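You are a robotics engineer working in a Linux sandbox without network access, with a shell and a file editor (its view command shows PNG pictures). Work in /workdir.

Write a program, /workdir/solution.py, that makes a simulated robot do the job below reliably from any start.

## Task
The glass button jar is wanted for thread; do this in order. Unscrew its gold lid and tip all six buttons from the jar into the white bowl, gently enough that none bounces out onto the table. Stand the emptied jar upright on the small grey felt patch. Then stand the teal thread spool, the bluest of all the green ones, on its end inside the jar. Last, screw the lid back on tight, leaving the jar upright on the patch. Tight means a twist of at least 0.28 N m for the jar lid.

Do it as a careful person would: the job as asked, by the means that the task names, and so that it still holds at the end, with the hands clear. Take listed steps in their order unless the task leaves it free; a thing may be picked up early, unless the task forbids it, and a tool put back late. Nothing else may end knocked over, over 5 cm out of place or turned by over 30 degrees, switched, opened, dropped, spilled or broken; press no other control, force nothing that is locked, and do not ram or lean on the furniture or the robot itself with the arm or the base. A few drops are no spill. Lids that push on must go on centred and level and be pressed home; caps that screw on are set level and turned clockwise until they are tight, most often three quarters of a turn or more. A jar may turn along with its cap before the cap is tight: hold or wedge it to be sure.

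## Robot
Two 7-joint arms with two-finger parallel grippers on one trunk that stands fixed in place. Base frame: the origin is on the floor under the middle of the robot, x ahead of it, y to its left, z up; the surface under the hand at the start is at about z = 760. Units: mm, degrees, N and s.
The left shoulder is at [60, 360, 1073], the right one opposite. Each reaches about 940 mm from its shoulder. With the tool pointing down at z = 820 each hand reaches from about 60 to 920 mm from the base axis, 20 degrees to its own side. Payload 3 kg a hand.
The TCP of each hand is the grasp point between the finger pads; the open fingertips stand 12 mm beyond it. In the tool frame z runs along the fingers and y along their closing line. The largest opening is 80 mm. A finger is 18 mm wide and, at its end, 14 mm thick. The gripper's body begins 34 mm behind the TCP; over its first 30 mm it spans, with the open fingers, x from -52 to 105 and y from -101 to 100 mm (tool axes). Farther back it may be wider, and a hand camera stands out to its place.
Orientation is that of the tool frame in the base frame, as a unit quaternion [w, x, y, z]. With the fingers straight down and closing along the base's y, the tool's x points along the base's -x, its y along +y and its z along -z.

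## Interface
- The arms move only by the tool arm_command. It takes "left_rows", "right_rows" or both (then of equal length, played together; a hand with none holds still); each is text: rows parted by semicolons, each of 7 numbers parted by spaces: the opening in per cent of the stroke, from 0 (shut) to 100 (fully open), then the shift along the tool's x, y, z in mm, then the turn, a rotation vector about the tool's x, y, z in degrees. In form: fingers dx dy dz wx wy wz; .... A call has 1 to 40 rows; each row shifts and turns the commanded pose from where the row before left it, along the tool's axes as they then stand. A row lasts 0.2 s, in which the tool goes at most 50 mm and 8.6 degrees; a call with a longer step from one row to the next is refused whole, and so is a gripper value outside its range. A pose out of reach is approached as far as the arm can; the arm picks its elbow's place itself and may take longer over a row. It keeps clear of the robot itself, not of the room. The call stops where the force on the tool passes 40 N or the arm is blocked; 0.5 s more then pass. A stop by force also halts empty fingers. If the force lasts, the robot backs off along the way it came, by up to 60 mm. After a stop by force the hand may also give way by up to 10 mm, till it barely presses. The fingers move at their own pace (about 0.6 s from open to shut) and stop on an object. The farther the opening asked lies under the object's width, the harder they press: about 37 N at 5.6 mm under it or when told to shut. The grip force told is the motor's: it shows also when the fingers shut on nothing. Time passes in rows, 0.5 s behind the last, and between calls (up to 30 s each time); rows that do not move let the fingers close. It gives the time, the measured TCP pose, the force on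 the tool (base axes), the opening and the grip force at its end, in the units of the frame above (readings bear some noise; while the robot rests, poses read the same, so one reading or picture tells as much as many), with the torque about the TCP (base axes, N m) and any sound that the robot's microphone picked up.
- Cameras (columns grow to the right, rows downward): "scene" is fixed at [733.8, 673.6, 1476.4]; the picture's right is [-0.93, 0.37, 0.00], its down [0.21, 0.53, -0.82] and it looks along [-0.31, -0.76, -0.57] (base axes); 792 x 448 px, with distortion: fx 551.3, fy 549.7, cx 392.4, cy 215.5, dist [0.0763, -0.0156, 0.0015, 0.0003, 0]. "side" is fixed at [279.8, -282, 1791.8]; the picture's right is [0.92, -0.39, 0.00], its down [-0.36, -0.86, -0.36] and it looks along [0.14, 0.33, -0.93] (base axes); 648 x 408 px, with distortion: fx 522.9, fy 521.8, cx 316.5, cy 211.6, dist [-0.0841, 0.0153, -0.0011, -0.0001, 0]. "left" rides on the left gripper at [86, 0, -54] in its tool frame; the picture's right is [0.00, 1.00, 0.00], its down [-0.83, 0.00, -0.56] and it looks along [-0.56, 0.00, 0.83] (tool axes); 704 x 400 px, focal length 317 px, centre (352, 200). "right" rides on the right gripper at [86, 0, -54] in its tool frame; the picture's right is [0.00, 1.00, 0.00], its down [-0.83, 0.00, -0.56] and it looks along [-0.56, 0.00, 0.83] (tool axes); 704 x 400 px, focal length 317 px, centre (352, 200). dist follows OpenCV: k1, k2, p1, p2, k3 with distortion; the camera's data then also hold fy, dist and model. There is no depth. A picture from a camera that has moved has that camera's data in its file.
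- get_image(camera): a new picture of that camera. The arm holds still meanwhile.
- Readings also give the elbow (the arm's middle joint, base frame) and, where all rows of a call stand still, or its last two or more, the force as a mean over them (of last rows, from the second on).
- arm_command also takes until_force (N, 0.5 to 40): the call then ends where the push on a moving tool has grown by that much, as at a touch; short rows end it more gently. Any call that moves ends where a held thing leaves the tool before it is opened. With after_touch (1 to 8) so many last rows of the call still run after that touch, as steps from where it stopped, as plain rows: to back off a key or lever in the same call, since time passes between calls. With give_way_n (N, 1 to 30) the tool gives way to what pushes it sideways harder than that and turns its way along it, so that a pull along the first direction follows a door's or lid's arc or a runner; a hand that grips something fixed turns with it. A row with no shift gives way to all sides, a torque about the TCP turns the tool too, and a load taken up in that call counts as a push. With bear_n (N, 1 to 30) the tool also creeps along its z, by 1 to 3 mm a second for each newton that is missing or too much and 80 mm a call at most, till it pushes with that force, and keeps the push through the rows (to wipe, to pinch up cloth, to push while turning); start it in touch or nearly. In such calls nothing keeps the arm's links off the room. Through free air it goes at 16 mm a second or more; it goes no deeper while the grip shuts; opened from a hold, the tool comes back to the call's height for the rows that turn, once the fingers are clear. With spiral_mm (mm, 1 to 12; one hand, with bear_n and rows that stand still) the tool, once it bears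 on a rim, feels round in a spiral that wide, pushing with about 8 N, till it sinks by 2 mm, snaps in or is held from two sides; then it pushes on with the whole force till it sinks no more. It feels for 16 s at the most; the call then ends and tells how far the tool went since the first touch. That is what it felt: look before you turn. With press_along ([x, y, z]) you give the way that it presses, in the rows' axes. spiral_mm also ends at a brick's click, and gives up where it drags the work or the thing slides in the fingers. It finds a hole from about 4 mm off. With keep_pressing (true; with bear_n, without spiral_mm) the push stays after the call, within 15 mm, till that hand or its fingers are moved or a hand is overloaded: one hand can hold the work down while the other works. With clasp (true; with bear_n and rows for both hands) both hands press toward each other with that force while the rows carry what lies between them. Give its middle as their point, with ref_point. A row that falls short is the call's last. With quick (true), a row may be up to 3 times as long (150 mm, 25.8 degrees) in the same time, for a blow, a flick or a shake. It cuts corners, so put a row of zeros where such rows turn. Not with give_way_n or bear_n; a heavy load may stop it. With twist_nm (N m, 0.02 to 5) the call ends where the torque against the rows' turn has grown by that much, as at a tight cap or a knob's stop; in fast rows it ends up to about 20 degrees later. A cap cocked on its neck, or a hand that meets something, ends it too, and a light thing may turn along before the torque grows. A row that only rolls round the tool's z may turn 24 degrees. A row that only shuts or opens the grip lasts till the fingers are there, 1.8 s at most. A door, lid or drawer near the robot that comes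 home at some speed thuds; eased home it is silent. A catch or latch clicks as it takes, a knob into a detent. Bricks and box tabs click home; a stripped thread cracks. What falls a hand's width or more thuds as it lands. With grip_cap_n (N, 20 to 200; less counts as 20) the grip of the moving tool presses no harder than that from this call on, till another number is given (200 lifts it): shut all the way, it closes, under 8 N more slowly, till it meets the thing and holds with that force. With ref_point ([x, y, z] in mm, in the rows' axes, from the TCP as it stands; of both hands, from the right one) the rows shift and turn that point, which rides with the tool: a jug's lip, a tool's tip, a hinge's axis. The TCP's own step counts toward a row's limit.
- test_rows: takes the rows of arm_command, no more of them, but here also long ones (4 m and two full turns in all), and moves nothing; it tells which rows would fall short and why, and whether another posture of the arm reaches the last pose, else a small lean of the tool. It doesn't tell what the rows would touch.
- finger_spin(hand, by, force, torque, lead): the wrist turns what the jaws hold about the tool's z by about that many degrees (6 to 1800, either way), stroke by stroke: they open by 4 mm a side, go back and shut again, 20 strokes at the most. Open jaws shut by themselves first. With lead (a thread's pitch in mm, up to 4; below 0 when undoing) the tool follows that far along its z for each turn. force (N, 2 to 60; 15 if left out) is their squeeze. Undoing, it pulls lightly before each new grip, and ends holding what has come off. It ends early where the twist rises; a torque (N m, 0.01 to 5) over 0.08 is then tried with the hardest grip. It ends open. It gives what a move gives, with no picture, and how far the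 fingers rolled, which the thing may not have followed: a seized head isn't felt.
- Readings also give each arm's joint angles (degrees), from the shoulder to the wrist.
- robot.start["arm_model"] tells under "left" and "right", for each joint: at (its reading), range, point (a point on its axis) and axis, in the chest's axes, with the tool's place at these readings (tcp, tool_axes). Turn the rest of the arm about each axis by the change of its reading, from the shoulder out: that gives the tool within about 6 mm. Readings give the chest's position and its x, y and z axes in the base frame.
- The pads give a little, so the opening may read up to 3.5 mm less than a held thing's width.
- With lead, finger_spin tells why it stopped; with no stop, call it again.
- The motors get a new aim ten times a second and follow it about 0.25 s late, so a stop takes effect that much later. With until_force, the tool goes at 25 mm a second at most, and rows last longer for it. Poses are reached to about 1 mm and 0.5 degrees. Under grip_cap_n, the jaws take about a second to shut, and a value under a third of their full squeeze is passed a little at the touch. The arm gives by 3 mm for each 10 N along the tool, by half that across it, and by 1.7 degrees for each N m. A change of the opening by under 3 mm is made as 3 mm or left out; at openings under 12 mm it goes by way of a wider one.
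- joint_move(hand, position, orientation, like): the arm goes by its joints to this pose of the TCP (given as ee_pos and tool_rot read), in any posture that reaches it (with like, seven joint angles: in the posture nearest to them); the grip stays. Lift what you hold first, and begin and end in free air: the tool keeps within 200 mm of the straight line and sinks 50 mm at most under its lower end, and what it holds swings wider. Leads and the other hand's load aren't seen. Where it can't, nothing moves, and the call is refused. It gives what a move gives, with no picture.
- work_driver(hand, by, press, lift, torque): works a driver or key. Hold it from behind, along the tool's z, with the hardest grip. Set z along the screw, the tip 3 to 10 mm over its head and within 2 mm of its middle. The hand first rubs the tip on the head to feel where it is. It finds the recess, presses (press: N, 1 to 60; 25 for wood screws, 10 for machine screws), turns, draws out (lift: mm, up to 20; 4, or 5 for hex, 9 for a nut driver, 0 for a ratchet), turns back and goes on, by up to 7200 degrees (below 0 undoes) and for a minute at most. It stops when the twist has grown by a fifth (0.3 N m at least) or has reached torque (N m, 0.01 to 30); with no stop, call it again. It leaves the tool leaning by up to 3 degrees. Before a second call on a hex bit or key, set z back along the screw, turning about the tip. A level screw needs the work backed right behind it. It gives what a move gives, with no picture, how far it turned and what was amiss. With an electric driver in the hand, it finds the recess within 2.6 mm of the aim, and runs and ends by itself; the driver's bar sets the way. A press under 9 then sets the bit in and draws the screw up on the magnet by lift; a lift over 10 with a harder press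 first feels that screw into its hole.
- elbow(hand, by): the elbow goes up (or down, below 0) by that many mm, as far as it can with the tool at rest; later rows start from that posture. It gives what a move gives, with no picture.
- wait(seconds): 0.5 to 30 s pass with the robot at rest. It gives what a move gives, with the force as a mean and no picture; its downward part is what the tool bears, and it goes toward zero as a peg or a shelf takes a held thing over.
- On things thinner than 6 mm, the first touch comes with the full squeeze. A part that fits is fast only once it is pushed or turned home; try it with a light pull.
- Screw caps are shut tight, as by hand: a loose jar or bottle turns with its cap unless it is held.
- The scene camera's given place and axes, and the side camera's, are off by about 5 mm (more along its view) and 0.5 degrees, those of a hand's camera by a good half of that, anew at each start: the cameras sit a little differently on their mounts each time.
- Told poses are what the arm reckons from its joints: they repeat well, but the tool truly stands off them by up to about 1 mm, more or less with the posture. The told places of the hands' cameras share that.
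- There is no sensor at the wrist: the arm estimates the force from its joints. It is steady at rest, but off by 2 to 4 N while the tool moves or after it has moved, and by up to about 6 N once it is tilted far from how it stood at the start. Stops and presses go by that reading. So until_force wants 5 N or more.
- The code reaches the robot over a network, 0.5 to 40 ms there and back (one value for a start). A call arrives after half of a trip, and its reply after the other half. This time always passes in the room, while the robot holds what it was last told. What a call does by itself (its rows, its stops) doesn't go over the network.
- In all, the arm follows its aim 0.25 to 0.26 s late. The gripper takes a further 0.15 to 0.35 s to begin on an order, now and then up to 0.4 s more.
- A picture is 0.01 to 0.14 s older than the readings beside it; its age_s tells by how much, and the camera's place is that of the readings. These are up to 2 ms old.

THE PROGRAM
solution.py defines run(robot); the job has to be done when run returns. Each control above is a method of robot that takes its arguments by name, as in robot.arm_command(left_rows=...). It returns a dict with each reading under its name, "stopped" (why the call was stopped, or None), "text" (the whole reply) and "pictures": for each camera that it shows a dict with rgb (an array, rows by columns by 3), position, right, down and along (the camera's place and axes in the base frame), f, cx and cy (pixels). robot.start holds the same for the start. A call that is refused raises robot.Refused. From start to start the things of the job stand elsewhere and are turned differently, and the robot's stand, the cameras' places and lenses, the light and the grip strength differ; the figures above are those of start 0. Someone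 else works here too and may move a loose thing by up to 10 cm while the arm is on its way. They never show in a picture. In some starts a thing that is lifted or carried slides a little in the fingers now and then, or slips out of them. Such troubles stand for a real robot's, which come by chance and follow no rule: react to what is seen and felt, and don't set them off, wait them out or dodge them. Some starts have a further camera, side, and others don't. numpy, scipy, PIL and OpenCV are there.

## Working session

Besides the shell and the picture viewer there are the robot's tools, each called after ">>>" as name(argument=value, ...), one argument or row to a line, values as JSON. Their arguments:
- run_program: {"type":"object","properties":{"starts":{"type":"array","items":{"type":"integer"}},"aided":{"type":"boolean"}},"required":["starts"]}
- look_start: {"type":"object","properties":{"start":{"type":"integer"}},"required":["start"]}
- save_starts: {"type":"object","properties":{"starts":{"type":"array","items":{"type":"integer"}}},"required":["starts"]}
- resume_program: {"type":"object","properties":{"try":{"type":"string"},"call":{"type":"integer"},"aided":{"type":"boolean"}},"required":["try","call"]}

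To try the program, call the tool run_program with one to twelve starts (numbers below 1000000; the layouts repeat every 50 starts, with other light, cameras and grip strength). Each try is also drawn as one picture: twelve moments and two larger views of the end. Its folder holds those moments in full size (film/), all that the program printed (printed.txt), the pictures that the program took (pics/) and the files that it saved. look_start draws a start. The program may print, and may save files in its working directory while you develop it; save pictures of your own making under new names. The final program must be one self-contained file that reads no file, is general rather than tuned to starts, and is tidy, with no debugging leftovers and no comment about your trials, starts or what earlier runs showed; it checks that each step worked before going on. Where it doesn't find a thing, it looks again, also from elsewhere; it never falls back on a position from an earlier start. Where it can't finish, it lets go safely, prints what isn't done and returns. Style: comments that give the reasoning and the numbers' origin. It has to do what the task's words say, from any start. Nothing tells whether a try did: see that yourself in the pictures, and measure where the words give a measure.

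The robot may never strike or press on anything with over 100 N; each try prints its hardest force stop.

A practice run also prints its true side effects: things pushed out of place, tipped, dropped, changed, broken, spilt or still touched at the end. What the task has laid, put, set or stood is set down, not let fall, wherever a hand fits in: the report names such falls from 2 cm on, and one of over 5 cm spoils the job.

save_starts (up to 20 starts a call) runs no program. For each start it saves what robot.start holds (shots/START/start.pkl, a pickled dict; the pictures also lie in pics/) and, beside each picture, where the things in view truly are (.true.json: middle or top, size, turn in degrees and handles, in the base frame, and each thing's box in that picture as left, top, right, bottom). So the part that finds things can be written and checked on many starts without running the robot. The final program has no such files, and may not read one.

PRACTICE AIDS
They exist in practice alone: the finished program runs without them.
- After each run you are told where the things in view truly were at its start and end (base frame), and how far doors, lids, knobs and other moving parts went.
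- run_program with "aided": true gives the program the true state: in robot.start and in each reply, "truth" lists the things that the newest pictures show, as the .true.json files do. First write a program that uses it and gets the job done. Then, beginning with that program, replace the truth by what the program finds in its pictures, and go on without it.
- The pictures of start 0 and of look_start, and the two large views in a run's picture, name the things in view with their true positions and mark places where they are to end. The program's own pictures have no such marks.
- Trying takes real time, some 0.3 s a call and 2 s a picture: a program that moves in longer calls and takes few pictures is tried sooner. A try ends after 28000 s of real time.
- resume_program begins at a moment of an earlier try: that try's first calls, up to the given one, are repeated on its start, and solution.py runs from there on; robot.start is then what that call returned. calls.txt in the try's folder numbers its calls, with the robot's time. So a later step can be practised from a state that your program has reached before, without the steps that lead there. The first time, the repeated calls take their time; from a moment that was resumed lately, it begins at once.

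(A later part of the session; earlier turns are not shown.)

>>> run_program(
  starts=[79,66,70,74,80,81,82,84,85,88,89],
  aided=true,
)

```text
start 79: the program ran to its end; ended at 479 s after 339 calls; force stops 0; side effects: none; picture: runs/050_start79/film.png
truly, at the start (base frame, mm): button jar middle [555.0, -187.0, 809.0], turned 169.0 degrees; damping bowl middle [484.0, 15.0, 786.0], turned 119.0 degrees; button middle [541.0, -184.0, 766.0], turned 169.0 degrees; button middle [559.0, -200.0, 766.0], turned -151.0 degrees; button middle [564.0, -177.0, 766.0], turned -111.0 degrees; button middle [546.0, -198.0, 769.0], turned -71.0 degrees; button middle [569.0, -190.0, 769.0], turned -31.0 degrees; button middle [550.0, -174.0, 769.0], turned 9.0 degrees; felt patch middle [447.0, 200.0, 761.0], turned 47.0 degrees; thread spool middle [758.0, 89.0, 778.0], turned 31.0 degrees; snap press lever middle [762.0, -260.0, 1070.0], turned to -0.0 degrees (shut 0.0, open 32.0); jar lid middle [555.0, -187.0, 854.0], turned 169.0 degrees; forest green thread spool middle [601.0, 144.0, 775.0], turned 33.0 degrees; moss green thread spool middle [568.0, 228.0, 775.0], turned 34.0 degrees; forest green thread spool middle [628.0, 158.0, 775.0], turned 33.0 degrees; taped bottle green thread spool middle [609.0, 66.0, 777.0], turned 34.0 degrees
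truly, at the end (base frame, mm): button jar middle [446.0, 203.0, 812.0], turned 71.0 degrees; damping bowl middle [484.0, 15.0, 786.0], turned 119.0 degrees; button middle [503.0, 11.0, 772.0], turned 17.0 degrees; button middle [491.0, 14.0, 769.0], turned -17.0 degrees; button middle [485.0, 34.0, 772.0], turned 163.0 degrees; button middle [469.0, 7.0, 769.0], turned 61.0 degrees; button middle [481.0, -4.0, 771.0], turned -23.0 degrees; button middle [473.0, 29.0, 769.0], turned 145.0 degrees; felt patch middle [445.0, 203.0, 761.0], turned 47.0 degrees; thread spool middle [446.0, 204.0, 795.0], turned 152.0 degrees; stitch length dial middle [644.0, 601.0, 978.0], turned to -20.0 degrees (shut -60.0, open 60.0); bobbin winder shaft middle [695.0, 590.0, 1039.0], turned to 0.0 degrees (shut 0.0, open 360.0); bobbin winder lever middle [687.0, 642.0, 1043.0], slid to 0.0 (shut 0.0, open 20.0); jar lid middle [446.0, 203.0, 857.0], turned -96.0 degrees; stitch pattern dial middle [644.0, 601.0, 895.0], turned to -60.0 degrees (shut -60.0, open 60.0); handwheel middle [705.0, 531.0, 975.0], turned to -0.0 degrees (shut 0.0, open 360.0)
truly, parts that move: snap press lever turns from 0 (shut) to 32 (open) degrees: -0 at the start, -0 to -0 on the way, -0 at the end; press ram slides from 0 (shut) to 39 (open) mm: -0 at the start, -0 to -0 on the way, -0 at the end; stitch length dial turns from -60 (shut) to 60 (open) degrees: -20 at the start, -20 to -20 on the way, -20 at the end; handwheel turns from 0 (shut) to 360 (open) degrees: -0 at the start, -0 to -0 on the way, -0 at the end; bobbin winder shaft turns from 0 (shut) to 360 (open) degrees: 0 at the start, 0 to 0 on the way, 0 at the end; lint roller drum turns from 0 (shut) to 360 (open) degrees: 0 at the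 start, 0 to 0 on the way, 0 at the end; bobbin winder lever slides from 0 (shut) to 20 (open) mm: 0 at the start, 0 to 0 on the way, 0 at the end; stitch pattern dial turns from -60 (shut) to 60 (open) degrees: -60 at the start, -60 to -60 on the way, -60 at the end
The lid is tightened to about 0.77 N m.
Done.

start 66: the program ran to its end; ended at 448 s after 316 calls; force stops 0; side effects: none; picture: runs/050_start66/film.png
truly, at the start (base frame, mm): button jar middle [300.0, 230.0, 809.0], turned 94.0 degrees; damping bowl middle [286.0, -24.0, 786.0], turned -3.0 degrees; button middle [289.0, 222.0, 766.0], turned 134.0 degrees; button middle [288.0, 236.0, 769.0], turned -146.0 degrees; button middle [301.0, 216.0, 769.0], turned -106.0 degrees; felt patch middle [301.0, 335.0, 761.0], turned 101.0 degrees; thread spool middle [758.0, 89.0, 778.0], turned 31.0 degrees; stitch length dial middle [644.0, 601.0, 978.0], turned to -20.0 degrees (shut -60.0, open 60.0); handwheel middle [705.0, 531.0, 975.0], turned to -0.0 degrees (shut 0.0, open 360.0); stitch pattern dial middle [644.0, 601.0, 895.0], turned to -60.0 degrees (shut -60.0, open 60.0); taped bottle green thread spool middle [609.0, 66.0, 777.0], turned 34.0 degrees; jar lid middle [300.0, 230.0, 854.0], turned 94.0 degrees; leaf green thread spool middle [640.0, 19.0, 777.0], turned 33.0 degrees; taped bottle green thread spool middle [636.0, 86.0, 777.0], turned 34.0 degrees; snap press lever middle [762.0, -260.0, 1070.0], turned to -0.0 degrees (shut 0.0, open 32.0); felt patch middle [571.0, 435.0, 761.0], turned -85.0 degrees
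truly, at the end (base frame, mm): button jar middle [302.0, 337.0, 812.0], turned 130.0 degrees; damping bowl middle [286.0, -24.0, 786.0], turned -3.0 degrees; button middle [291.0, -26.0, 772.0], turned -8.0 degrees; button middle [275.0, -9.0, 772.0], turned -120.0 degrees; button middle [285.0, -52.0, 773.0], turned -60.0 degrees; button middle [267.0, -20.0, 771.0], turned -156.0 degrees; button middle [304.0, -26.0, 769.0], turned 126.0 degrees; button middle [272.0, -35.0, 769.0], turned 13.0 degrees; felt patch middle [303.0, 335.0, 761.0], turned 101.0 degrees; thread spool middle [302.0, 336.0, 795.0], turned -102.0 degrees; jar lid middle [302.0, 337.0, 857.0], turned -166.0 degrees
truly, parts that move: stitch length dial turns from -60 (shut) to 60 (open) degrees: -20 at the start, -20 to -20 on the way, -20 at the end; handwheel turns from 0 (shut) to 360 (open) degrees: -0 at the start, -0 to -0 on the way, -0 at the end; stitch pattern dial turns from -60 (shut) to 60 (open) degrees: -60 at the start, -60 to -60 on the way, -60 at the end; snap press lever turns from 0 (shut) to 32 (open) degrees: -0 at the start, -0 to -0 on the way, -0 at the end; bobbin winder shaft turns from 0 (shut) to 360 (open) degrees: 0 at the start, 0 to 0 on the way, 0 at the end; bobbin winder lever slides from 0 (shut) to 20 (open) mm: 0 at the start, 0 to 0 on the way, 0 at the end; press ram slides from 0 (shut) to 39 (open) mm: -0 at the start, -0 to -0 on the way, -0 at the end; lint roller drum turns from 0 (shut) to 360 (open) degrees: 0 at the start, 0 to 0 on the way, 0 at the end
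The lid is tightened to about 0.60 N m.
Done.

start 70: the program ran to its end; ended at 462 s after 325 calls; force stops 0; side effects: none; picture: runs/050_start70/film.png
truly, at the start (base frame, mm): button jar middle [385.0, 275.0, 809.0], turned -82.0 degrees; damping bowl middle [306.0, -10.0, 786.0], turned 39.0 degrees; button middle [387.0, 261.0, 766.0], turned -82.0 degrees; button middle [396.0, 283.0, 766.0], turned -42.0 degrees; button middle [372.0, 280.0, 766.0], turned -2.0 degrees; button middle [398.0, 270.0, 769.0], turned 38.0 degrees; button middle [383.0, 289.0, 769.0], turned 78.0 degrees; button middle [374.0, 267.0, 769.0], turned 118.0 degrees; felt patch middle [357.0, 172.0, 761.0], turned -137.0 degrees; thread spool middle [758.0, 139.0, 778.0], turned 31.0 degrees; snap press lever middle [762.0, -210.0, 1070.0], turned to -0.0 degrees (shut 0.0, open 32.0); stitch length dial middle [644.0, 651.0, 978.0], turned to -20.0 degrees (shut -60.0, open 60.0); handwheel middle [705.0, 581.0, 975.0], turned to -0.0 degrees (shut 0.0, open 360.0); leaf green thread spool middle [640.0, 69.0, 777.0], turned 33.0 degrees; taped bottle green thread spool middle [609.0, 116.0, 777.0], turned 34.0 degrees; jar lid middle [385.0, 275.0, 854.0], turned -82.0 degrees
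truly, at the end (base frame, mm): button jar middle [358.0, 174.0, 812.0], turned -108.0 degrees; damping bowl middle [306.0, -10.0, 786.0], turned 39.0 degrees; button middle [314.0, 4.0, 769.0], turned -178.0 degrees; button middle [314.0, 5.0, 772.0], turned 118.0 degrees; button middle [320.0, -17.0, 769.0], turned 26.0 degrees; button middle [321.0, -16.0, 772.0], turned -53.0 degrees; button middle [306.0, -34.0, 772.0], turned 150.0 degrees; button middle [292.0, -1.0, 769.0], turned -78.0 degrees; felt patch middle [358.0, 173.0, 761.0], turned -137.0 degrees; thread spool middle [356.0, 175.0, 795.0], turned 155.0 degrees; jar lid middle [358.0, 174.0, 857.0], turned 89.0 degrees
truly, parts that move: snap press lever turns from 0 (shut) to 32 (open) degrees: -0 at the start, -0 to -0 on the way, -0 at the end; stitch length dial turns from -60 (shut) to 60 (open) degrees: -20 at the start, -20 to -20 on the way, -20 at the end; handwheel turns from 0 (shut) to 360 (open) degrees: -0 at the start, -0 to -0 on the way, -0 at the end; press ram slides from 0 (shut) to 39 (open) mm: -0 at the start, -0 to -0 on the way, -0 at the end; bobbin winder shaft turns from 0 (shut) to 360 (open) degrees: 0 at the start, 0 to 0 on the way, 0 at the end; lint roller drum turns from 0 (shut) to 360 (open) degrees: 0 at the start, 0 to 0 on the way, 0 at the end
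The lid is tightened to about 1.29 N m.
Done.

start 74: the program ran to its end; ended at 506 s after 377 calls; force stops 0; side effects: none; picture: runs/050_start74/film.png
truly, at the start (base frame, mm): button jar middle [325.0, 137.0, 809.0], turned -151.0 degrees; damping bowl middle [356.0, -237.0, 786.0], turned 76.0 degrees; button middle [313.0, 130.0, 766.0], turned -151.0 degrees; button middle [337.0, 130.0, 766.0], turned -111.0 degrees; button middle [325.0, 151.0, 766.0], turned -71.0 degrees; button middle [325.0, 123.0, 769.0], turned -31.0 degrees; button middle [337.0, 144.0, 769.0], turned 9.0 degrees; button middle [313.0, 144.0, 769.0], turned 49.0 degrees; felt patch middle [276.0, -45.0, 761.0], turned 172.0 degrees; thread spool middle [758.0, 39.0, 778.0], turned 31.0 degrees; snap press lever middle [762.0, -310.0, 1070.0], turned to -0.0 degrees (shut 0.0, open 32.0); bobbin winder shaft middle [695.0, 540.0, 1039.0], turned to 0.0 degrees (shut 0.0, open 360.0); handwheel middle [705.0, 481.0, 975.0], turned to -0.0 degrees (shut 0.0, open 360.0); press ram middle [822.0, -310.0, 922.0], slid to -0.0 (shut 0.0, open 39.0); stitch length dial middle [644.0, 551.0, 978.0], turned to -20.0 degrees (shut -60.0, open 60.0); bobbin winder lever middle [687.0, 592.0, 1043.0], slid to 0.0 (shut 0.0, open 20.0)
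truly, at the end (base frame, mm): button jar middle [278.0, -45.0, 812.0], turned -74.0 degrees; damping bowl middle [356.0, -237.0, 786.0], turned 76.0 degrees; button middle [376.0, -226.0, 778.0], turned -31.0 degrees; button middle [373.0, -214.0, 773.0], turned 114.0 degrees; button middle [362.0, -249.0, 771.0], turned -94.0 degrees; button middle [359.0, -232.0, 769.0], turned -98.0 degrees; button middle [337.0, -240.0, 769.0], turned -62.0 degrees; button middle [340.0, -244.0, 772.0], turned -47.0 degrees; felt patch middle [277.0, -46.0, 761.0], turned 172.0 degrees; thread spool middle [276.0, -45.0, 795.0], turned -178.0 degrees; stitch length dial middle [644.0, 551.0, 978.0], turned to -20.0 degrees (shut -60.0, open 60.0); stitch pattern dial middle [644.0, 551.0, 895.0], turned to -60.0 degrees (shut -60.0, open 60.0); speed slider middle [645.0, 700.0, 983.0], slid to 0.0 (shut 0.0, open 40.0); handwheel middle [705.0, 481.0, 975.0], turned to -0.0 degrees (shut 0.0, open 360.0)
truly, parts that move: snap press lever turns from 0 (shut) to 32 (open) degrees: -0 at the start, -0 to -0 on the way, -0 at the end; bobbin winder shaft turns from 0 (shut) to 360 (open) degrees: 0 at the start, 0 to 0 on the way, 0 at the end; handwheel turns from 0 (shut) to 360 (open) degrees: -0 at the start, -0 to -0 on the way, -0 at the end; press ram slides from 0 (shut) to 39 (open) mm: -0 at the start, -0 to -0 on the way, -0 at the end; stitch length dial turns from -60 (shut) to 60 (open) degrees: -20 at the start, -20 to -20 on the way, -20 at the end; bobbin winder lever slides from 0 (shut) to 20 (open) mm: 0 at the start, 0 to 0 on the way, 0 at the end; stitch pattern dial turns from -60 (shut) to 60 (open) degrees: -60 at the start, -60 to -60 on the way,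 -60 at the end; speed slider slides from 0 (shut) to 40 (open) mm: 0 at the start, 0 to 0 on the way, 0 at the end
While standing the spool in the jar: the left hand was stopped: stopped in row 6 (left hand): the held thing left the tool; the commanded pose is now the measured one
While standing the spool in the jar: the left arm was stopped: stopped (left hand): the held thing left the tool; the commanded pose is now the measured one
The lid is tightened to about 0.70 N m.
Done.

start 80: the program ran to its end; ended at 491 s after 342 calls; force stops 0; side effects: none; picture: runs/050_start80/film.png
truly, at the start (base frame, mm): button jar middle [374.0, 83.0, 809.0], turned 156.0 degrees; damping bowl middle [429.0, -270.0, 786.0], turned -29.0 degrees; button middle [385.0, 91.0, 766.0], turned -124.0 degrees; button middle [363.0, 75.0, 769.0], turned -84.0 degrees; button middle [387.0, 77.0, 769.0], turned -44.0 degrees; button middle [373.0, 97.0, 769.0], turned -4.0 degrees; felt patch middle [454.0, 281.0, 761.0], turned 53.0 degrees; thread spool middle [808.0, 89.0, 778.0], turned 31.0 degrees; snap press lever middle [812.0, -260.0, 1070.0], turned to -0.0 degrees (shut 0.0, open 32.0); jar lid middle [374.0, 83.0, 854.0], turned 156.0 degrees; moss green thread spool middle [618.0, 228.0, 775.0], turned 34.0 degrees; press ram middle [872.0, -260.0, 922.0], slid to -0.0 (shut 0.0, open 39.0); lint roller middle [669.0, 346.0, 785.0], turned 1.0 degrees; forest green thread spool middle [646.0, 245.0, 775.0], turned 33.0 degrees; forest green thread spool middle [651.0, 144.0, 775.0], turned 33.0 degrees
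truly, at the end (base frame, mm): button jar middle [454.0, 284.0, 812.0], turned 150.0 degrees; damping bowl middle [429.0, -270.0, 786.0], turned -29.0 degrees; button middle [418.0, -285.0, 769.0], turned -38.0 degrees; button middle [420.0, -259.0, 769.0], turned 157.0 degrees; button middle [441.0, -286.0, 773.0], turned -48.0 degrees; button middle [442.0, -258.0, 769.0], turned 174.0 degrees; button middle [446.0, -270.0, 775.0], turned 32.0 degrees; felt patch middle [453.0, 283.0, 761.0], turned 53.0 degrees; thread spool middle [454.0, 295.0, 795.0], turned -165.0 degrees; jar lid middle [454.0, 284.0, 857.0], turned -26.0 degrees; stitch length dial middle [694.0, 601.0, 978.0], turned to -20.0 degrees (shut -60.0, open 60.0)
truly, parts that move: snap press lever turns from 0 (shut) to 32 (open) degrees: -0 at the start, -0 to -0 on the way, -0 at the end; press ram slides from 0 (shut) to 39 (open) mm: -0 at the start, -0 to -0 on the way, -0 at the end; handwheel turns from 0 (shut) to 360 (open) degrees: -0 at the start, -0 to -0 on the way, -0 at the end; stitch length dial turns from -60 (shut) to 60 (open) degrees: -20 at the start, -20 to -20 on the way, -20 at the end; bobbin winder shaft turns from 0 (shut) to 360 (open) degrees: 0 at the start, 0 to 0 on the way, 0 at the end; power switch slides from 0 (shut) to 22 (open) mm: 0 at the start, 0 to 0 on the way, 0 at the end; stitch pattern dial turns from -60 (shut) to 60 (open) degrees: -60 at the start, -60 to -60 on the way, -60 at the end; lint roller drum turns from 0 (shut) to 360 (open) degrees: 0 at the start, 0 to 0 on the way, 0 at the end
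The lid is tightened to about 0.64 N m.
Done.

start 81: the program ran to its end; ended at 544 s after 390 calls; force stops 0; side effects: none; picture: runs/050_start81/film.png
truly, at the start (base frame, mm): button jar middle [304.0, 53.0, 809.0], turned 111.0 degrees; damping bowl middle [361.0, -239.0, 786.0], turned -34.0 degrees; button middle [299.0, 66.0, 766.0], turned 111.0 degrees; felt patch middle [424.0, 489.0, 761.0], turned -153.0 degrees; thread spool middle [758.0, 189.0, 778.0], turned 31.0 degrees; snap press lever middle [762.0, -160.0, 1070.0], turned to -0.0 degrees (shut 0.0, open 32.0); press ram middle [822.0, -160.0, 922.0], slid to -0.0 (shut 0.0, open 39.0); sticky tape roll middle [692.0, -233.0, 805.0], turned -8.0 degrees; moss green thread spool middle [568.0, 328.0, 775.0], turned 34.0 degrees; tape dispenser middle [670.0, -230.0, 787.0], turned -8.0 degrees; forest green thread spool middle [596.0, 345.0, 775.0], turned 33.0 degrees; tailors chalk middle [552.0, -219.0, 763.0], turned -70.0 degrees; forest green thread spool middle [601.0, 244.0, 775.0], turned 33.0 degrees; forest green thread spool middle [628.0, 258.0, 775.0], turned 33.0 degrees; snap fastener middle [691.0, -93.0, 766.0], turned -90.0 degrees; lint roller middle [619.0, 446.0, 785.0], turned 1.0 degrees
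truly, at the end (base frame, mm): button jar middle [422.0, 489.0, 812.0], turned -84.0 degrees; damping bowl middle [361.0, -239.0, 786.0], turned -34.0 degrees; button middle [365.0, -258.0, 773.0], turned 29.0 degrees; button middle [352.0, -239.0, 769.0], turned -2.0 degrees; button middle [380.0, -236.0, 772.0], turned -107.0 degrees; button middle [345.0, -240.0, 772.0], turned -42.0 degrees; button middle [367.0, -240.0, 771.0], turned -156.0 degrees; button middle [379.0, -230.0, 775.0], turned 44.0 degrees; felt patch middle [424.0, 489.0, 761.0], turned -153.0 degrees; thread spool middle [423.0, 488.0, 795.0], turned -120.0 degrees; jar lid middle [422.0, 489.0, 857.0], turned 160.0 degrees; stitch length dial middle [644.0, 701.0, 978.0], turned to -20.0 degrees (shut -60.0, open 60.0)
truly, parts that move: snap press lever turns from 0 (shut) to 32 (open) degrees: -0 at the start, -0 to -0 on the way, -0 at the end; press ram slides from 0 (shut) to 39 (open) mm: -0 at the start, -0 to -0 on the way, -0 at the end; stitch length dial turns from -60 (shut) to 60 (open) degrees: -20 at the start, -20 to -20 on the way, -20 at the end; stitch pattern dial turns from -60 (shut) to 60 (open) degrees: -60 at the start, -60 to -60 on the way, -60 at the end; handwheel turns from 0 (shut) to 360 (open) degrees: -0 at the start, -0 to -0 on the way, -0 at the end; power switch slides from 0 (shut) to 22 (open) mm: 0 at the start, 0 to 0 on the way, 0 at the end; bobbin winder shaft turns from 0 (shut) to 360 (open) degrees: 0 at the start, 0 to 0 on the way, 0 at the end; lint roller drum turns from 0 (shut) to 360 (open) degrees: 0 at the start, 0 to 0 on the way, 0 at the end
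The lid is tightened to about 0.74 N m.
Done.

start 82: the program ran to its end; ended at 432 s after 311 calls; force stops 0; side effects: none; picture: runs/050_start82/film.png
truly, at the start (base frame, mm): button jar middle [451.0, -160.0, 809.0], turned -165.0 degrees; damping bowl middle [323.0, -105.0, 786.0], turned -178.0 degrees; button middle [461.0, -170.0, 766.0], turned -125.0 degrees; button middle [455.0, -147.0, 766.0], turned -85.0 degrees; button middle [447.0, -173.0, 769.0], turned -45.0 degrees; button middle [464.0, -156.0, 769.0], turned -5.0 degrees; felt patch middle [278.0, 319.0, 761.0], turned 74.0 degrees; thread spool middle [758.0, 139.0, 778.0], turned 31.0 degrees; snap press lever middle [762.0, -210.0, 1070.0], turned to -0.0 degrees (shut 0.0, open 32.0); jar lid middle [451.0, -160.0, 854.0], turned -165.0 degrees; taped bottle green thread spool middle [609.0, 116.0, 777.0], turned 34.0 degrees; forest green thread spool middle [601.0, 194.0, 775.0], turned 33.0 degrees; taped bottle green thread spool middle [636.0, 136.0, 777.0], turned 34.0 degrees; press ram middle [822.0, -210.0, 922.0], slid to -0.0 (shut 0.0, open 39.0); leaf green thread spool middle [640.0, 69.0, 777.0], turned 33.0 degrees; forest green thread spool middle [628.0, 208.0, 775.0], turned 33.0 degrees
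truly, at the end (base frame, mm): button jar middle [282.0, 319.0, 812.0], turned -126.0 degrees; damping bowl middle [323.0, -105.0, 786.0], turned -178.0 degrees; button middle [319.0, -110.0, 773.0], turned 85.0 degrees; button middle [340.0, -112.0, 769.0], turned -119.0 degrees; button middle [317.0, -128.0, 778.0], turned -52.0 degrees; button middle [330.0, -82.0, 774.0], turned 15.0 degrees; button middle [322.0, -99.0, 769.0], turned -95.0 degrees; button middle [325.0, -93.0, 776.0], turned -172.0 degrees; felt patch middle [282.0, 319.0, 761.0], turned 74.0 degrees; thread spool middle [281.0, 319.0, 795.0], turned -125.0 degrees; jar lid middle [282.0, 319.0, 857.0], turned 174.0 degrees; stitch length dial middle [644.0, 651.0, 978.0], turned to -20.0 degrees (shut -60.0, open 60.0); bobbin winder shaft middle [695.0, 640.0, 1039.0], turned to 0.0 degrees (shut 0.0, open 360.0); bobbin winder lever middle [687.0, 692.0, 1043.0], slid to 0.0 (shut 0.0, open 20.0); handwheel middle [705.0, 581.0, 975.0], turned to -0.0 degrees (shut 0.0, open 360.0)
truly, parts that move: snap press lever turns from 0 (shut) to 32 (open) degrees: -0 at the start, -0 to -0 on the way, -0 at the end; press ram slides from 0 (shut) to 39 (open) mm: -0 at the start, -0 to -0 on the way, -0 at the end; handwheel turns from 0 (shut) to 360 (open) degrees: -0 at the start, -0 to -0 on the way, -0 at the end; bobbin winder shaft turns from 0 (shut) to 360 (open) degrees: 0 at the start, 0 to 0 on the way, 0 at the end; stitch length dial turns from -60 (shut) to 60 (open) degrees: -20 at the start, -20 to -20 on the way, -20 at the end; bobbin winder lever slides from 0 (shut) to 20 (open) mm: 0 at the start, 0 to 0 on the way, 0 at the end; lint roller drum turns from 0 (shut) to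 360 (open) degrees: 0 at the start, 0 to 0 on the way, 0 at the end; stitch pattern dial turns from -60 (shut) to 60 (open) degrees: -60 at the start, -60 to -60 on the way, -60 at the end
The lid is tightened to about 0.93 N m.
Done.

start 84: the program ran to its end; ended at 732 s after 519 calls; force stops 0; side effects: none; picture: runs/050_start84/film.png
truly, at the start (base frame, mm): button jar middle [551.0, 157.0, 809.0], turned -143.0 degrees; damping bowl middle [416.0, -330.0, 786.0], turned 32.0 degrees; button middle [540.0, 149.0, 766.0], turned -143.0 degrees; button middle [564.0, 152.0, 766.0], turned -103.0 degrees; button middle [549.0, 171.0, 766.0], turned -63.0 degrees; button middle [553.0, 143.0, 769.0], turned -23.0 degrees; button middle [562.0, 165.0, 769.0], turned 17.0 degrees; button middle [538.0, 162.0, 769.0], turned 57.0 degrees; felt patch middle [395.0, 227.0, 761.0], turned 117.0 degrees; thread spool middle [858.0, 39.0, 778.0], turned 31.0 degrees; snap press lever middle [862.0, -310.0, 1070.0], turned to -0.0 degrees (shut 0.0, open 32.0); stitch length dial middle [744.0, 551.0, 978.0], turned to -20.0 degrees (shut -60.0, open 60.0); jar lid middle [551.0, 157.0, 854.0], turned -143.0 degrees; handwheel middle [805.0, 481.0, 975.0], turned to -0.0 degrees (shut 0.0, open 360.0); stitch pattern dial middle [744.0, 551.0, 895.0], turned to -60.0 degrees (shut -60.0, open 60.0); lint roller middle [719.0, 296.0, 785.0], turned 1.0 degrees
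truly, at the end (base frame, mm): button jar middle [394.0, 225.0, 812.0], turned -92.0 degrees; damping bowl middle [416.0, -330.0, 786.0], turned 32.0 degrees; button middle [415.0, -349.0, 769.0], turned -91.0 degrees; button middle [406.0, -315.0, 769.0], turned -99.0 degrees; button middle [394.0, -338.0, 772.0], turned -38.0 degrees; button middle [407.0, -330.0, 778.0], turned -26.0 degrees; button middle [428.0, -324.0, 769.0], turned -127.0 degrees; button middle [420.0, -347.0, 772.0], turned -105.0 degrees; felt patch middle [392.0, 229.0, 761.0], turned 119.0 degrees; thread spool middle [384.0, 225.0, 795.0], turned -145.0 degrees; jar lid middle [394.0, 225.0, 857.0], turned -31.0 degrees
truly, parts that move: snap press lever turns from 0 (shut) to 32 (open) degrees: -0 at the start, -0 to -0 on the way, -0 at the end; stitch length dial turns from -60 (shut) to 60 (open) degrees: -20 at the start, -20 to -20 on the way, -20 at the end; handwheel turns from 0 (shut) to 360 (open) degrees: -0 at the start, -0 to -0 on the way, -0 at the end; stitch pattern dial turns from -60 (shut) to 60 (open) degrees: -60 at the start, -60 to -60 on the way, -60 at the end; bobbin winder shaft turns from 0 (shut) to 360 (open) degrees: 0 at the start, 0 to 0 on the way, 0 at the end; lint roller drum turns from 0 (shut) to 360 (open) degrees: 0 at the start, 0 to 0 on the way, 0 at the end; power switch slides from 0 (shut) to 22 (open) mm: 0 at the start, 0 to 0 on the way, 0 at the end; press ram slides from 0 (shut) to 39 (open) mm: -0 at the start, -0 to -0 on the way, -0 at the end
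While standing the spool in the jar: the left hand met something
While standing the spool in the jar: the left hand met something
While standing the spool in the jar: the left arm was stopped: stopped (left hand): the held thing left the tool; the commanded pose is now the measured one
While standing the spool in the jar: the jar slid in the fingers
The lid is tightened to about 0.75 N m.
Done.

start 85: the program ran to its end; ended at 469 s after 328 calls; force stops 0; side effects: none; picture: runs/050_start85/film.png
truly, at the start (base frame, mm): button jar middle [385.0, -125.0, 809.0], turned -80.0 degrees; damping bowl middle [297.0, -338.0, 786.0], turned 65.0 degrees; button middle [387.0, -139.0, 766.0], turned -80.0 degrees; button middle [396.0, -116.0, 766.0], turned -40.0 degrees; button middle [398.0, -130.0, 769.0], turned 40.0 degrees; button middle [383.0, -111.0, 769.0], turned 80.0 degrees; felt patch middle [297.0, 117.0, 761.0], turned 96.0 degrees; thread spool middle [758.0, 89.0, 778.0], turned 31.0 degrees; forest green thread spool middle [601.0, 144.0, 775.0], turned 33.0 degrees; forest green thread spool middle [628.0, 158.0, 775.0], turned 33.0 degrees; taped bottle green thread spool middle [636.0, 86.0, 777.0], turned 34.0 degrees; taped jade green thread spool middle [664.0, 106.0, 777.0], turned 34.0 degrees; taped forest green thread spool middle [654.0, 176.0, 776.0], turned 33.0 degrees; taped bottle green thread spool middle [609.0, 66.0, 777.0], turned 34.0 degrees; taped leaf green thread spool middle [697.0, 120.0, 777.0], turned 34.0 degrees; taped jade green thread spool middle [680.0, 192.0, 775.0], turned 33.0 degrees
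truly, at the end (base frame, mm): button jar middle [298.0, 114.0, 812.0], turned -47.0 degrees; damping bowl middle [297.0, -338.0, 786.0], turned 65.0 degrees; button middle [311.0, -351.0, 772.0], turned -11.0 degrees; button middle [306.0, -323.0, 769.0], turned 123.0 degrees; button middle [284.0, -336.0, 769.0], turned 170.0 degrees; button middle [286.0, -311.0, 774.0], turned -145.0 degrees; button middle [306.0, -348.0, 769.0], turned 130.0 degrees; button middle [314.0, -328.0, 772.0], turned -139.0 degrees; felt patch middle [300.0, 117.0, 761.0], turned 96.0 degrees; thread spool middle [297.0, 115.0, 795.0], turned 153.0 degrees; handwheel middle [705.0, 531.0, 975.0], turned to -0.0 degrees (shut 0.0, open 360.0)
truly, parts that move: snap press lever turns from 0 (shut) to 32 (open) degrees: -0 at the start, -0 to -0 on the way, -0 at the end; handwheel turns from 0 (shut) to 360 (open) degrees: -0 at the start, -0 to -0 on the way, -0 at the end; bobbin winder shaft turns from 0 (shut) to 360 (open) degrees: 0 at the start, 0 to 0 on the way, 0 at the end; stitch length dial turns from -60 (shut) to 60 (open) degrees: -20 at the start, -20 to -20 on the way, -20 at the end; press ram slides from 0 (shut) to 39 (open) mm: -0 at the start, -0 to -0 on the way, -0 at the end; lint roller drum turns from 0 (shut) to 360 (open) degrees: 0 at the start, 0 to 0 on the way, 0 at the end
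The lid is tightened to about 0.79 N m.
Done.

start 88: the program ran to its end; ended at 437 s after 316 calls; force stops 0; side effects: none; picture: runs/050_start88/film.png
truly, at the start (base frame, mm): button jar middle [281.0, 93.0, 809.0], turned 93.0 degrees; damping bowl middle [330.0, -151.0, 786.0], turned 122.0 degrees; button middle [269.0, 85.0, 766.0], turned 133.0 degrees; button middle [293.0, 87.0, 766.0], turned 173.0 degrees; button middle [282.0, 79.0, 769.0], turned -107.0 degrees; felt patch middle [274.0, 296.0, 761.0], turned 118.0 degrees; thread spool middle [708.0, 189.0, 778.0], turned 31.0 degrees; snap press lever middle [712.0, -160.0, 1070.0], turned to -0.0 degrees (shut 0.0, open 32.0); press ram middle [772.0, -160.0, 922.0], slid to -0.0 (shut 0.0, open 39.0); handwheel middle [655.0, 631.0, 975.0], turned to -0.0 degrees (shut 0.0, open 360.0); bobbin winder shaft middle [645.0, 690.0, 1039.0], turned to 0.0 degrees (shut 0.0, open 360.0); stitch length dial middle [594.0, 701.0, 978.0], turned to -20.0 degrees (shut -60.0, open 60.0); lint roller middle [569.0, 446.0, 785.0], turned 1.0 degrees; snap fastener middle [671.0, -69.0, 766.0], turned -90.0 degrees; sticky tape roll middle [642.0, -233.0, 805.0], turned -8.0 degrees; snap fastener middle [648.0, -51.0, 766.0], turned -90.0 degrees
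truly, at the end (base frame, mm): button jar middle [277.0, 296.0, 812.0], turned -91.0 degrees; damping bowl middle [330.0, -151.0, 786.0], turned 122.0 degrees; button middle [363.0, -145.0, 776.0], turned 110.0 degrees; button middle [347.0, -155.0, 769.0], turned -41.0 degrees; button middle [314.0, -140.0, 771.0], turned 117.0 degrees; button middle [330.0, -131.0, 775.0], turned -170.0 degrees; button middle [334.0, -142.0, 771.0], turned 129.0 degrees; button middle [325.0, -158.0, 773.0], turned -42.0 degrees; felt patch middle [278.0, 295.0, 761.0], turned 119.0 degrees; thread spool middle [276.0, 296.0, 795.0], turned 175.0 degrees; jar lid middle [277.0, 296.0, 857.0], turned -78.0 degrees; stitch length dial middle [594.0, 701.0, 978.0], turned to -20.0 degrees (shut -60.0, open 60.0); bobbin winder shaft middle [645.0, 690.0, 1039.0], turned to 0.0 degrees (shut 0.0, open 360.0); handwheel middle [655.0, 631.0, 975.0], turned to -0.0 degrees (shut 0.0, open 360.0); bobbin winder lever middle [637.0, 742.0, 1043.0], slid to 0.0 (shut 0.0, open 20.0); linen square middle [504.0, -523.0, 773.0], its own corners [[370.0, -402.0, 773.0], [378.0, -639.0, 774.0], [621.0, -636.0, 773.0], [614.0, -399.0, 774.0]], 100% lying open
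truly, parts that move: snap press lever turns from 0 (shut) to 32 (open) degrees: -0 at the start, -0 to -0 on the way, -0 at the end; press ram slides from 0 (shut) to 39 (open) mm: -0 at the start, -0 to -0 on the way, -0 at the end; handwheel turns from 0 (shut) to 360 (open) degrees: -0 at the start, -0 to -0 on the way, -0 at the end; bobbin winder shaft turns from 0 (shut) to 360 (open) degrees: 0 at the start, 0 to 0 on the way, 0 at the end; stitch length dial turns from -60 (shut) to 60 (open) degrees: -20 at the start, -20 to -20 on the way, -20 at the end; bobbin winder lever slides from 0 (shut) to 20 (open) mm: 0 at the start, 0 to 0 on the way, 0 at the end; stitch pattern dial turns from -60 (shut) to 60 (open) degrees: -60 at the start, -60 to -60 on the way, -60 at the end; lint roller drum turns from 0 (shut) to 360 (open) degrees: 0 at the start, 0 to 0 on the way, 0 at the end
The lid is tightened to about 0.76 N m.
Done.

start 89: the program ran to its end; ended at 552 s after 374 calls; force stops 0; side effects: none; picture: runs/050_start89/film.png
truly, at the start (base frame, mm): button jar middle [366.0, -73.0, 809.0], turned 158.0 degrees; damping bowl middle [419.0, -205.0, 786.0], turned 81.0 degrees; button middle [353.0, -68.0, 766.0], turned 158.0 degrees; button middle [368.0, -87.0, 766.0], turned -162.0 degrees; button middle [355.0, -82.0, 769.0], turned -82.0 degrees; button middle [364.0, -59.0, 769.0], turned -2.0 degrees; felt patch middle [465.0, 509.0, 761.0], turned -47.0 degrees; thread spool middle [808.0, 189.0, 778.0], turned 31.0 degrees; snap press lever middle [812.0, -160.0, 1070.0], turned to -0.0 degrees (shut 0.0, open 32.0); forest green thread spool middle [651.0, 244.0, 775.0], turned 33.0 degrees; jar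 lid middle [366.0, -73.0, 854.0], turned 158.0 degrees; taped bottle green thread spool middle [659.0, 166.0, 777.0], turned 34.0 degrees; moss green thread spool middle [618.0, 328.0, 775.0], turned 34.0 degrees; forest green thread spool middle [678.0, 258.0, 775.0], turned 33.0 degrees; taped bottle green thread spool middle [686.0, 186.0, 777.0], turned 34.0 degrees; forest green thread spool middle [646.0, 345.0, 775.0], turned 33.0 degrees
truly, at the end (base frame, mm): button jar middle [463.0, 509.0, 812.0], turned -107.0 degrees; damping bowl middle [419.0, -205.0, 786.0], turned 81.0 degrees; button middle [438.0, -207.0, 774.0], turned 61.0 degrees; button middle [425.0, -203.0, 771.0], turned 119.0 degrees; button middle [441.0, -203.0, 777.0], turned -130.0 degrees; button middle [427.0, -222.0, 769.0], turned -72.0 degrees; button middle [430.0, -188.0, 775.0], turned -170.0 degrees; button middle [418.0, -186.0, 771.0], turned -137.0 degrees; felt patch middle [465.0, 509.0, 761.0], turned -47.0 degrees; thread spool middle [463.0, 510.0, 795.0], turned -75.0 degrees; jar lid middle [463.0, 509.0, 857.0], turned -23.0 degrees
truly, parts that move: snap press lever turns from 0 (shut) to 32 (open) degrees: -0 at the start, -0 to -0 on the way, -0 at the end; press ram slides from 0 (shut) to 39 (open) mm: -0 at the start, -0 to -0 on the way, -0 at the end; stitch length dial turns from -60 (shut) to 60 (open) degrees: -20 at the start, -20 to -20 on the way, -20 at the end; stitch pattern dial turns from -60 (shut) to 60 (open) degrees: -60 at the start, -60 to -60 on the way, -60 at the end; power switch slides from 0 (shut) to 22 (open) mm: 0 at the start, 0 to 0 on the way, 0 at the end; handwheel turns from 0 (shut) to 360 (open) degrees: -0 at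 the start, -0 to -0 on the way, -0 at the end; bobbin winder shaft turns from 0 (shut) to 360 (open) degrees: 0 at the start, 0 to 0 on the way, 0 at the end; bobbin winder lever slides from 0 (shut) to 20 (open) mm: 0 at the start, 0 to 0 on the way, 0 at the end
The lid is tightened to about 0.74 N m.
Done.
```

```bash
cd /workdir; ./st 050 2>&1 | cut -c1-420; cat st | head -30
```

```text
050_start66 168:insert_spool 171:roll_spool 188:pick_spoolF 205:pick_spoolT lean 0.31 lean 0.23 | jar [302, 337, 812] t0 patch [303, 335, 761] t0 spool [302, 336, 795] t0 lid [302, 337, 857] t0
050_start70 164:insert_spool 170:roll_spool 187:pick_spoolF 203:pick_spoolT lean 0.04 lean 0.13 | jar [358, 174, 812] t0 patch [358, 173, 761] t0 spool [356, 175, 795] t0 lid [358, 174, 857] t0
050_start74 110:REFUSED 110:REFUSED 130:thud 164:insert_spool 169:roll_spool 186:pick_spoolF 201!pick_spool:the left hand was stopped: stopped in row 6 (left hand): the held thin 214:insert_spool 224:pick_spoolT 225!try_travel:the left arm was stopped: stopped (left hand): the held thing left the 238:insert_spool 251:pick_spoolT 258:REFUSED 258:REFUSED 268:REFUSED lean 0.24 lean 0.17 302:REFUSED | jar [278, -45, 812]
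050_start79 66:shift_jar 183:insert_spool 185:roll_spool 203:pick_spoolF 219:pick_spoolT lean 0.23 lean 0.34 | jar [446, 203, 812] t0 patch [445, 203, 761] t0 spool [446, 204, 795] t0 lid [446, 203, 857] t0
050_start80 130:thud 131:thud 163:insert_spool 166:roll_spool 183:pick_spoolF 199:pick_spoolT lean 5.59 224:rock_jar lean 1.24 lean 1.20 | jar [454, 284, 812] t0 patch [453, 283, 761] t0 spool [454, 295, 795] t180 lid [454, 284, 857] t0
050_start81 131:thud 154:shift_jar 184:insert_spool 186:roll_spool 203:pick_spoolF 221:pick_spoolT lean 0.09 lean 0.06 268:shift_jar 366:shift_jar | jar [422, 489, 812] t0 patch [424, 489, 761] t0 spool [423, 488, 795] t180 lid [422, 489, 857] t0
050_start82 131:thud 163:insert_spool 166:roll_spool 183:pick_spoolF 199:pick_spoolT lean 0.20 lean 0.32 | jar [282, 319, 812] t0 patch [282, 319, 761] t0 spool [281, 319, 795] t0 lid [282, 319, 857] t0
050_start84 140:thud 173:insert_spool 176:roll_spool 194!descend:the left hand met something 206:insert_spool 217!descend:the left hand met something 229:insert_spool 243:pick_spoolF 244!try_travel:the left arm was stopped: stopped (left hand): the held thing left the 256:insert_spool 270:pick_spoolT lean 9.21 299:rock_jar lean 9.36 332:rock_jar lean 9.61 365:rock_jar 386!lift_jar:the jar slid in the fingers lean 9.9
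050_start85 131:thud 167:insert_spool 170:roll_spool 187:pick_spoolF 203:pick_spoolT 211:REFUSED lean 0.30 lean 0.37 | jar [298, 114, 812] t0 patch [300, 117, 761] t0 spool [297, 115, 795] t0 lid [298, 114, 857] t0
050_start88 127:thud 161:insert_spool 164:roll_spool 181:pick_spoolF 197:pick_spoolT lean 0.10 lean 0.18 | jar [277, 296, 812] t0 patch [278, 295, 761] t0 spool [276, 296, 795] t0 lid [277, 296, 857] t0
050_start89 37:REFUSED 153:shift_jar 185:insert_spool 187:roll_spool 205:pick_spoolF 221:pick_spoolT lean 0.24 lean 0.10 257:shift_jar 352:shift_jar | jar [463, 509, 812] t0 patch [465, 509, 761] t0 spool [463, 510, 795] t0 lid [463, 509, 857] t0
#!/usr/bin/env python3
# ./st RUN...: short story of runs (troubles, key measures, final truth)
import sys,glob,re,pickle
for r in sys.argv[1:]:
  for d in sorted(glob.glob(f'/workdir/runs/{r}*')):
    L=open(d+'/log.txt').read().split('\n'); out=[]
    for i,l in enumerate(L):
        w=l.split()
        if len(w)<3: continue
        if w[2]=='!!' and not (i and L[i-1].split()[2:3]==['!!']): out.append(f"{w[0]}!{w[3]}:{' '.join(w[4:])[:70]}")
        if w[2] in('rock_jar','shift_jar','roll_spool','REFUSED','insert_spool') or w[2]=='<pick_spool': out.append(w[0]+':'+w[2].strip('<')+(w[4][0] if w[2][0]=='<' else ''))
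        if w[2]=='<spool_in_jar': out.append('lean '+w[4])
        if w[2]=='TEXT': out.append(w[0]+':'+w[-1])
    T={}
    for f in sorted(glob.glob(d+'/[0-9]*.pkl'),key=lambda f:int(f.split('/')[-1].split('_')[0]))[-12:]:
        for t in pickle.load(open(f,'rb'))['truth'] or []:
            if t['name']=='thread spool' and t['size'][0]!=35 or t['name']=='felt patch' and t['size'][:2]!=[73,103]: continue
            T[t['name']]=t
    print(d.split('/')[-1],' '.join(out),'|',*[f"{k.split()[-1]} {[int(x) for x in T[k]['centre']]} t{T[k].get('tilt')}" for k in ('button jar','felt patch','thread spool','jar lid') if k in T])
```

```bash
cd /workdir && grep -n -E "met something|STOP|slid|While|rock_jar|spool_in_jar ->|<line_up|put_aside|roll_spool" runs/050_start84/log.txt | cut -c1-210 | head -70
```

```text
241: 121  164.1   put_aside left [20]
245: 124  171.1       STOP arm_command stopped in row 14 (left hand): the force on the tool changed by as much as was asked; the commanded pose now lies on the row's line, as far along as t F [0.6, -0.3, -0.6] 
320: 153  225.8         STOP arm_command stopped in row 11 (right hand): the force on the tool changed by as much as was asked; the commanded pose now lies on the row's line, as far along as  F [2.2, 0.4, -0.6]
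391: 176  252.9       roll_spool 
399: 185  266.8         STOP arm_command stopped in row 11 (left hand): the force on the tool changed by as much as was asked; the commanded pose now lies on the row's line, as far along as t F [0.4, 0.2, 0.4] 
420: 194  278.4         STOP arm_command stopped in row 9 (left hand): the force on the tool changed by as much as was asked; the commanded pose now lies on the row's line, as far along as th F [1.3, -1.5, 0.6]
422: 194  278.4         !! descend the left hand met something
423: 194  278.4       !! pick_spool the left hand met something
424: 194  278.4     !! insert_spool the left hand met something
425: 194  278.4   !! spool_to_jar the left hand met something
485: 217  306.1         STOP arm_command stopped in row 9 (left hand): the force on the tool changed by as much as was asked; the commanded pose now lies on the row's line, as far along as th F [1.6, 1.9, -1.1]
487: 217  306.1         !! descend the left hand met something
488: 217  306.1       !! pick_spool the left hand met something
489: 217  306.1     !! insert_spool the left hand met something
490: 217  306.1   !! spool_to_jar the left hand met something
550: 240  335.6         STOP arm_command stopped in row 9 (left hand): the force on the tool changed by as much as was asked; the commanded pose now lies on the row's line, as far along as th F [1.6, 1.8, 0.6] 
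558: 243  338.7     put_aside left [8]
561: 244  339.7       STOP joint_move stopped (left hand): the held thing left the tool; the commanded pose is now the measured one F [0.8, -0.2, -0.6] [2.0, -1.8, 1.8]
563: 244  339.7       !! put_aside the left arm was stopped: stopped (left hand): the held thing left the tool; the commanded pose is now the measured one
697: 299  403.1     <spool_in_jar -> 9.21  
698: 299  403.1     rock_jar 
762: 322  438.5           STOP arm_command stopped in row 11 (right hand): the force on the tool changed by as much as was asked; the commanded pose now lies on the row's line, as far along as  F [-1.2, 3.6, -0
783: 332  455.6     <spool_in_jar -> 9.36  
784: 332  455.6     rock_jar 
848: 355  491.0           STOP arm_command stopped in row 11 (right hand): the force on the tool changed by as much as was asked; the commanded pose now lies on the row's line, as far along as  F [0.9, 0.0, -2.
869: 365  507.7     <spool_in_jar -> 9.61  
870: 365  507.7     rock_jar 
929: 385  532.6             STOP arm_command stopped in row 10 (right hand): the force on the tool changed by as much as was asked; the commanded pose now lies on the row's line, as far along as  F [-0.5, 0.8, 
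932: 386  533.7         !! lift_jar the jar slid in the fingers
933: 386  533.7       !! rock_jar the jar slid in the fingers
934: 386  533.7     !! keep_spool_upright the jar slid in the fingers
935: 386  533.7   !! spool_to_jar the jar slid in the fingers
976: 399  552.6   <spool_in_jar -> 9.90  
990: 403  555.0     <spool_in_jar -> 9.90  
991: 403  555.0     rock_jar 
1056: 426  590.9           STOP arm_command stopped in row 10 (right hand): the force on the tool changed by as much as was asked; the commanded pose now lies on the row's line, as far along as  F [1.1, 0.1, -0
1077: 436  608.1     <spool_in_jar -> 1.24  
1101: 442  611.3     <spool_in_jar -> 1.13  
1184: 479  652.9     STOP arm_command stopped in row 18 (left hand): the force on the tool changed by as much as was asked; the commanded pose now lies on the row's line, as far along as t F [0.1, -0.1, 0.4] [0
1208: 498  700.3     STOP arm_command stopped in row 8 (left hand): the torque grew by the amount asked; the commanded pose is now the measured one F [1.3, 2.2, -0.1] [0.7, -2.0, 2.2]
```

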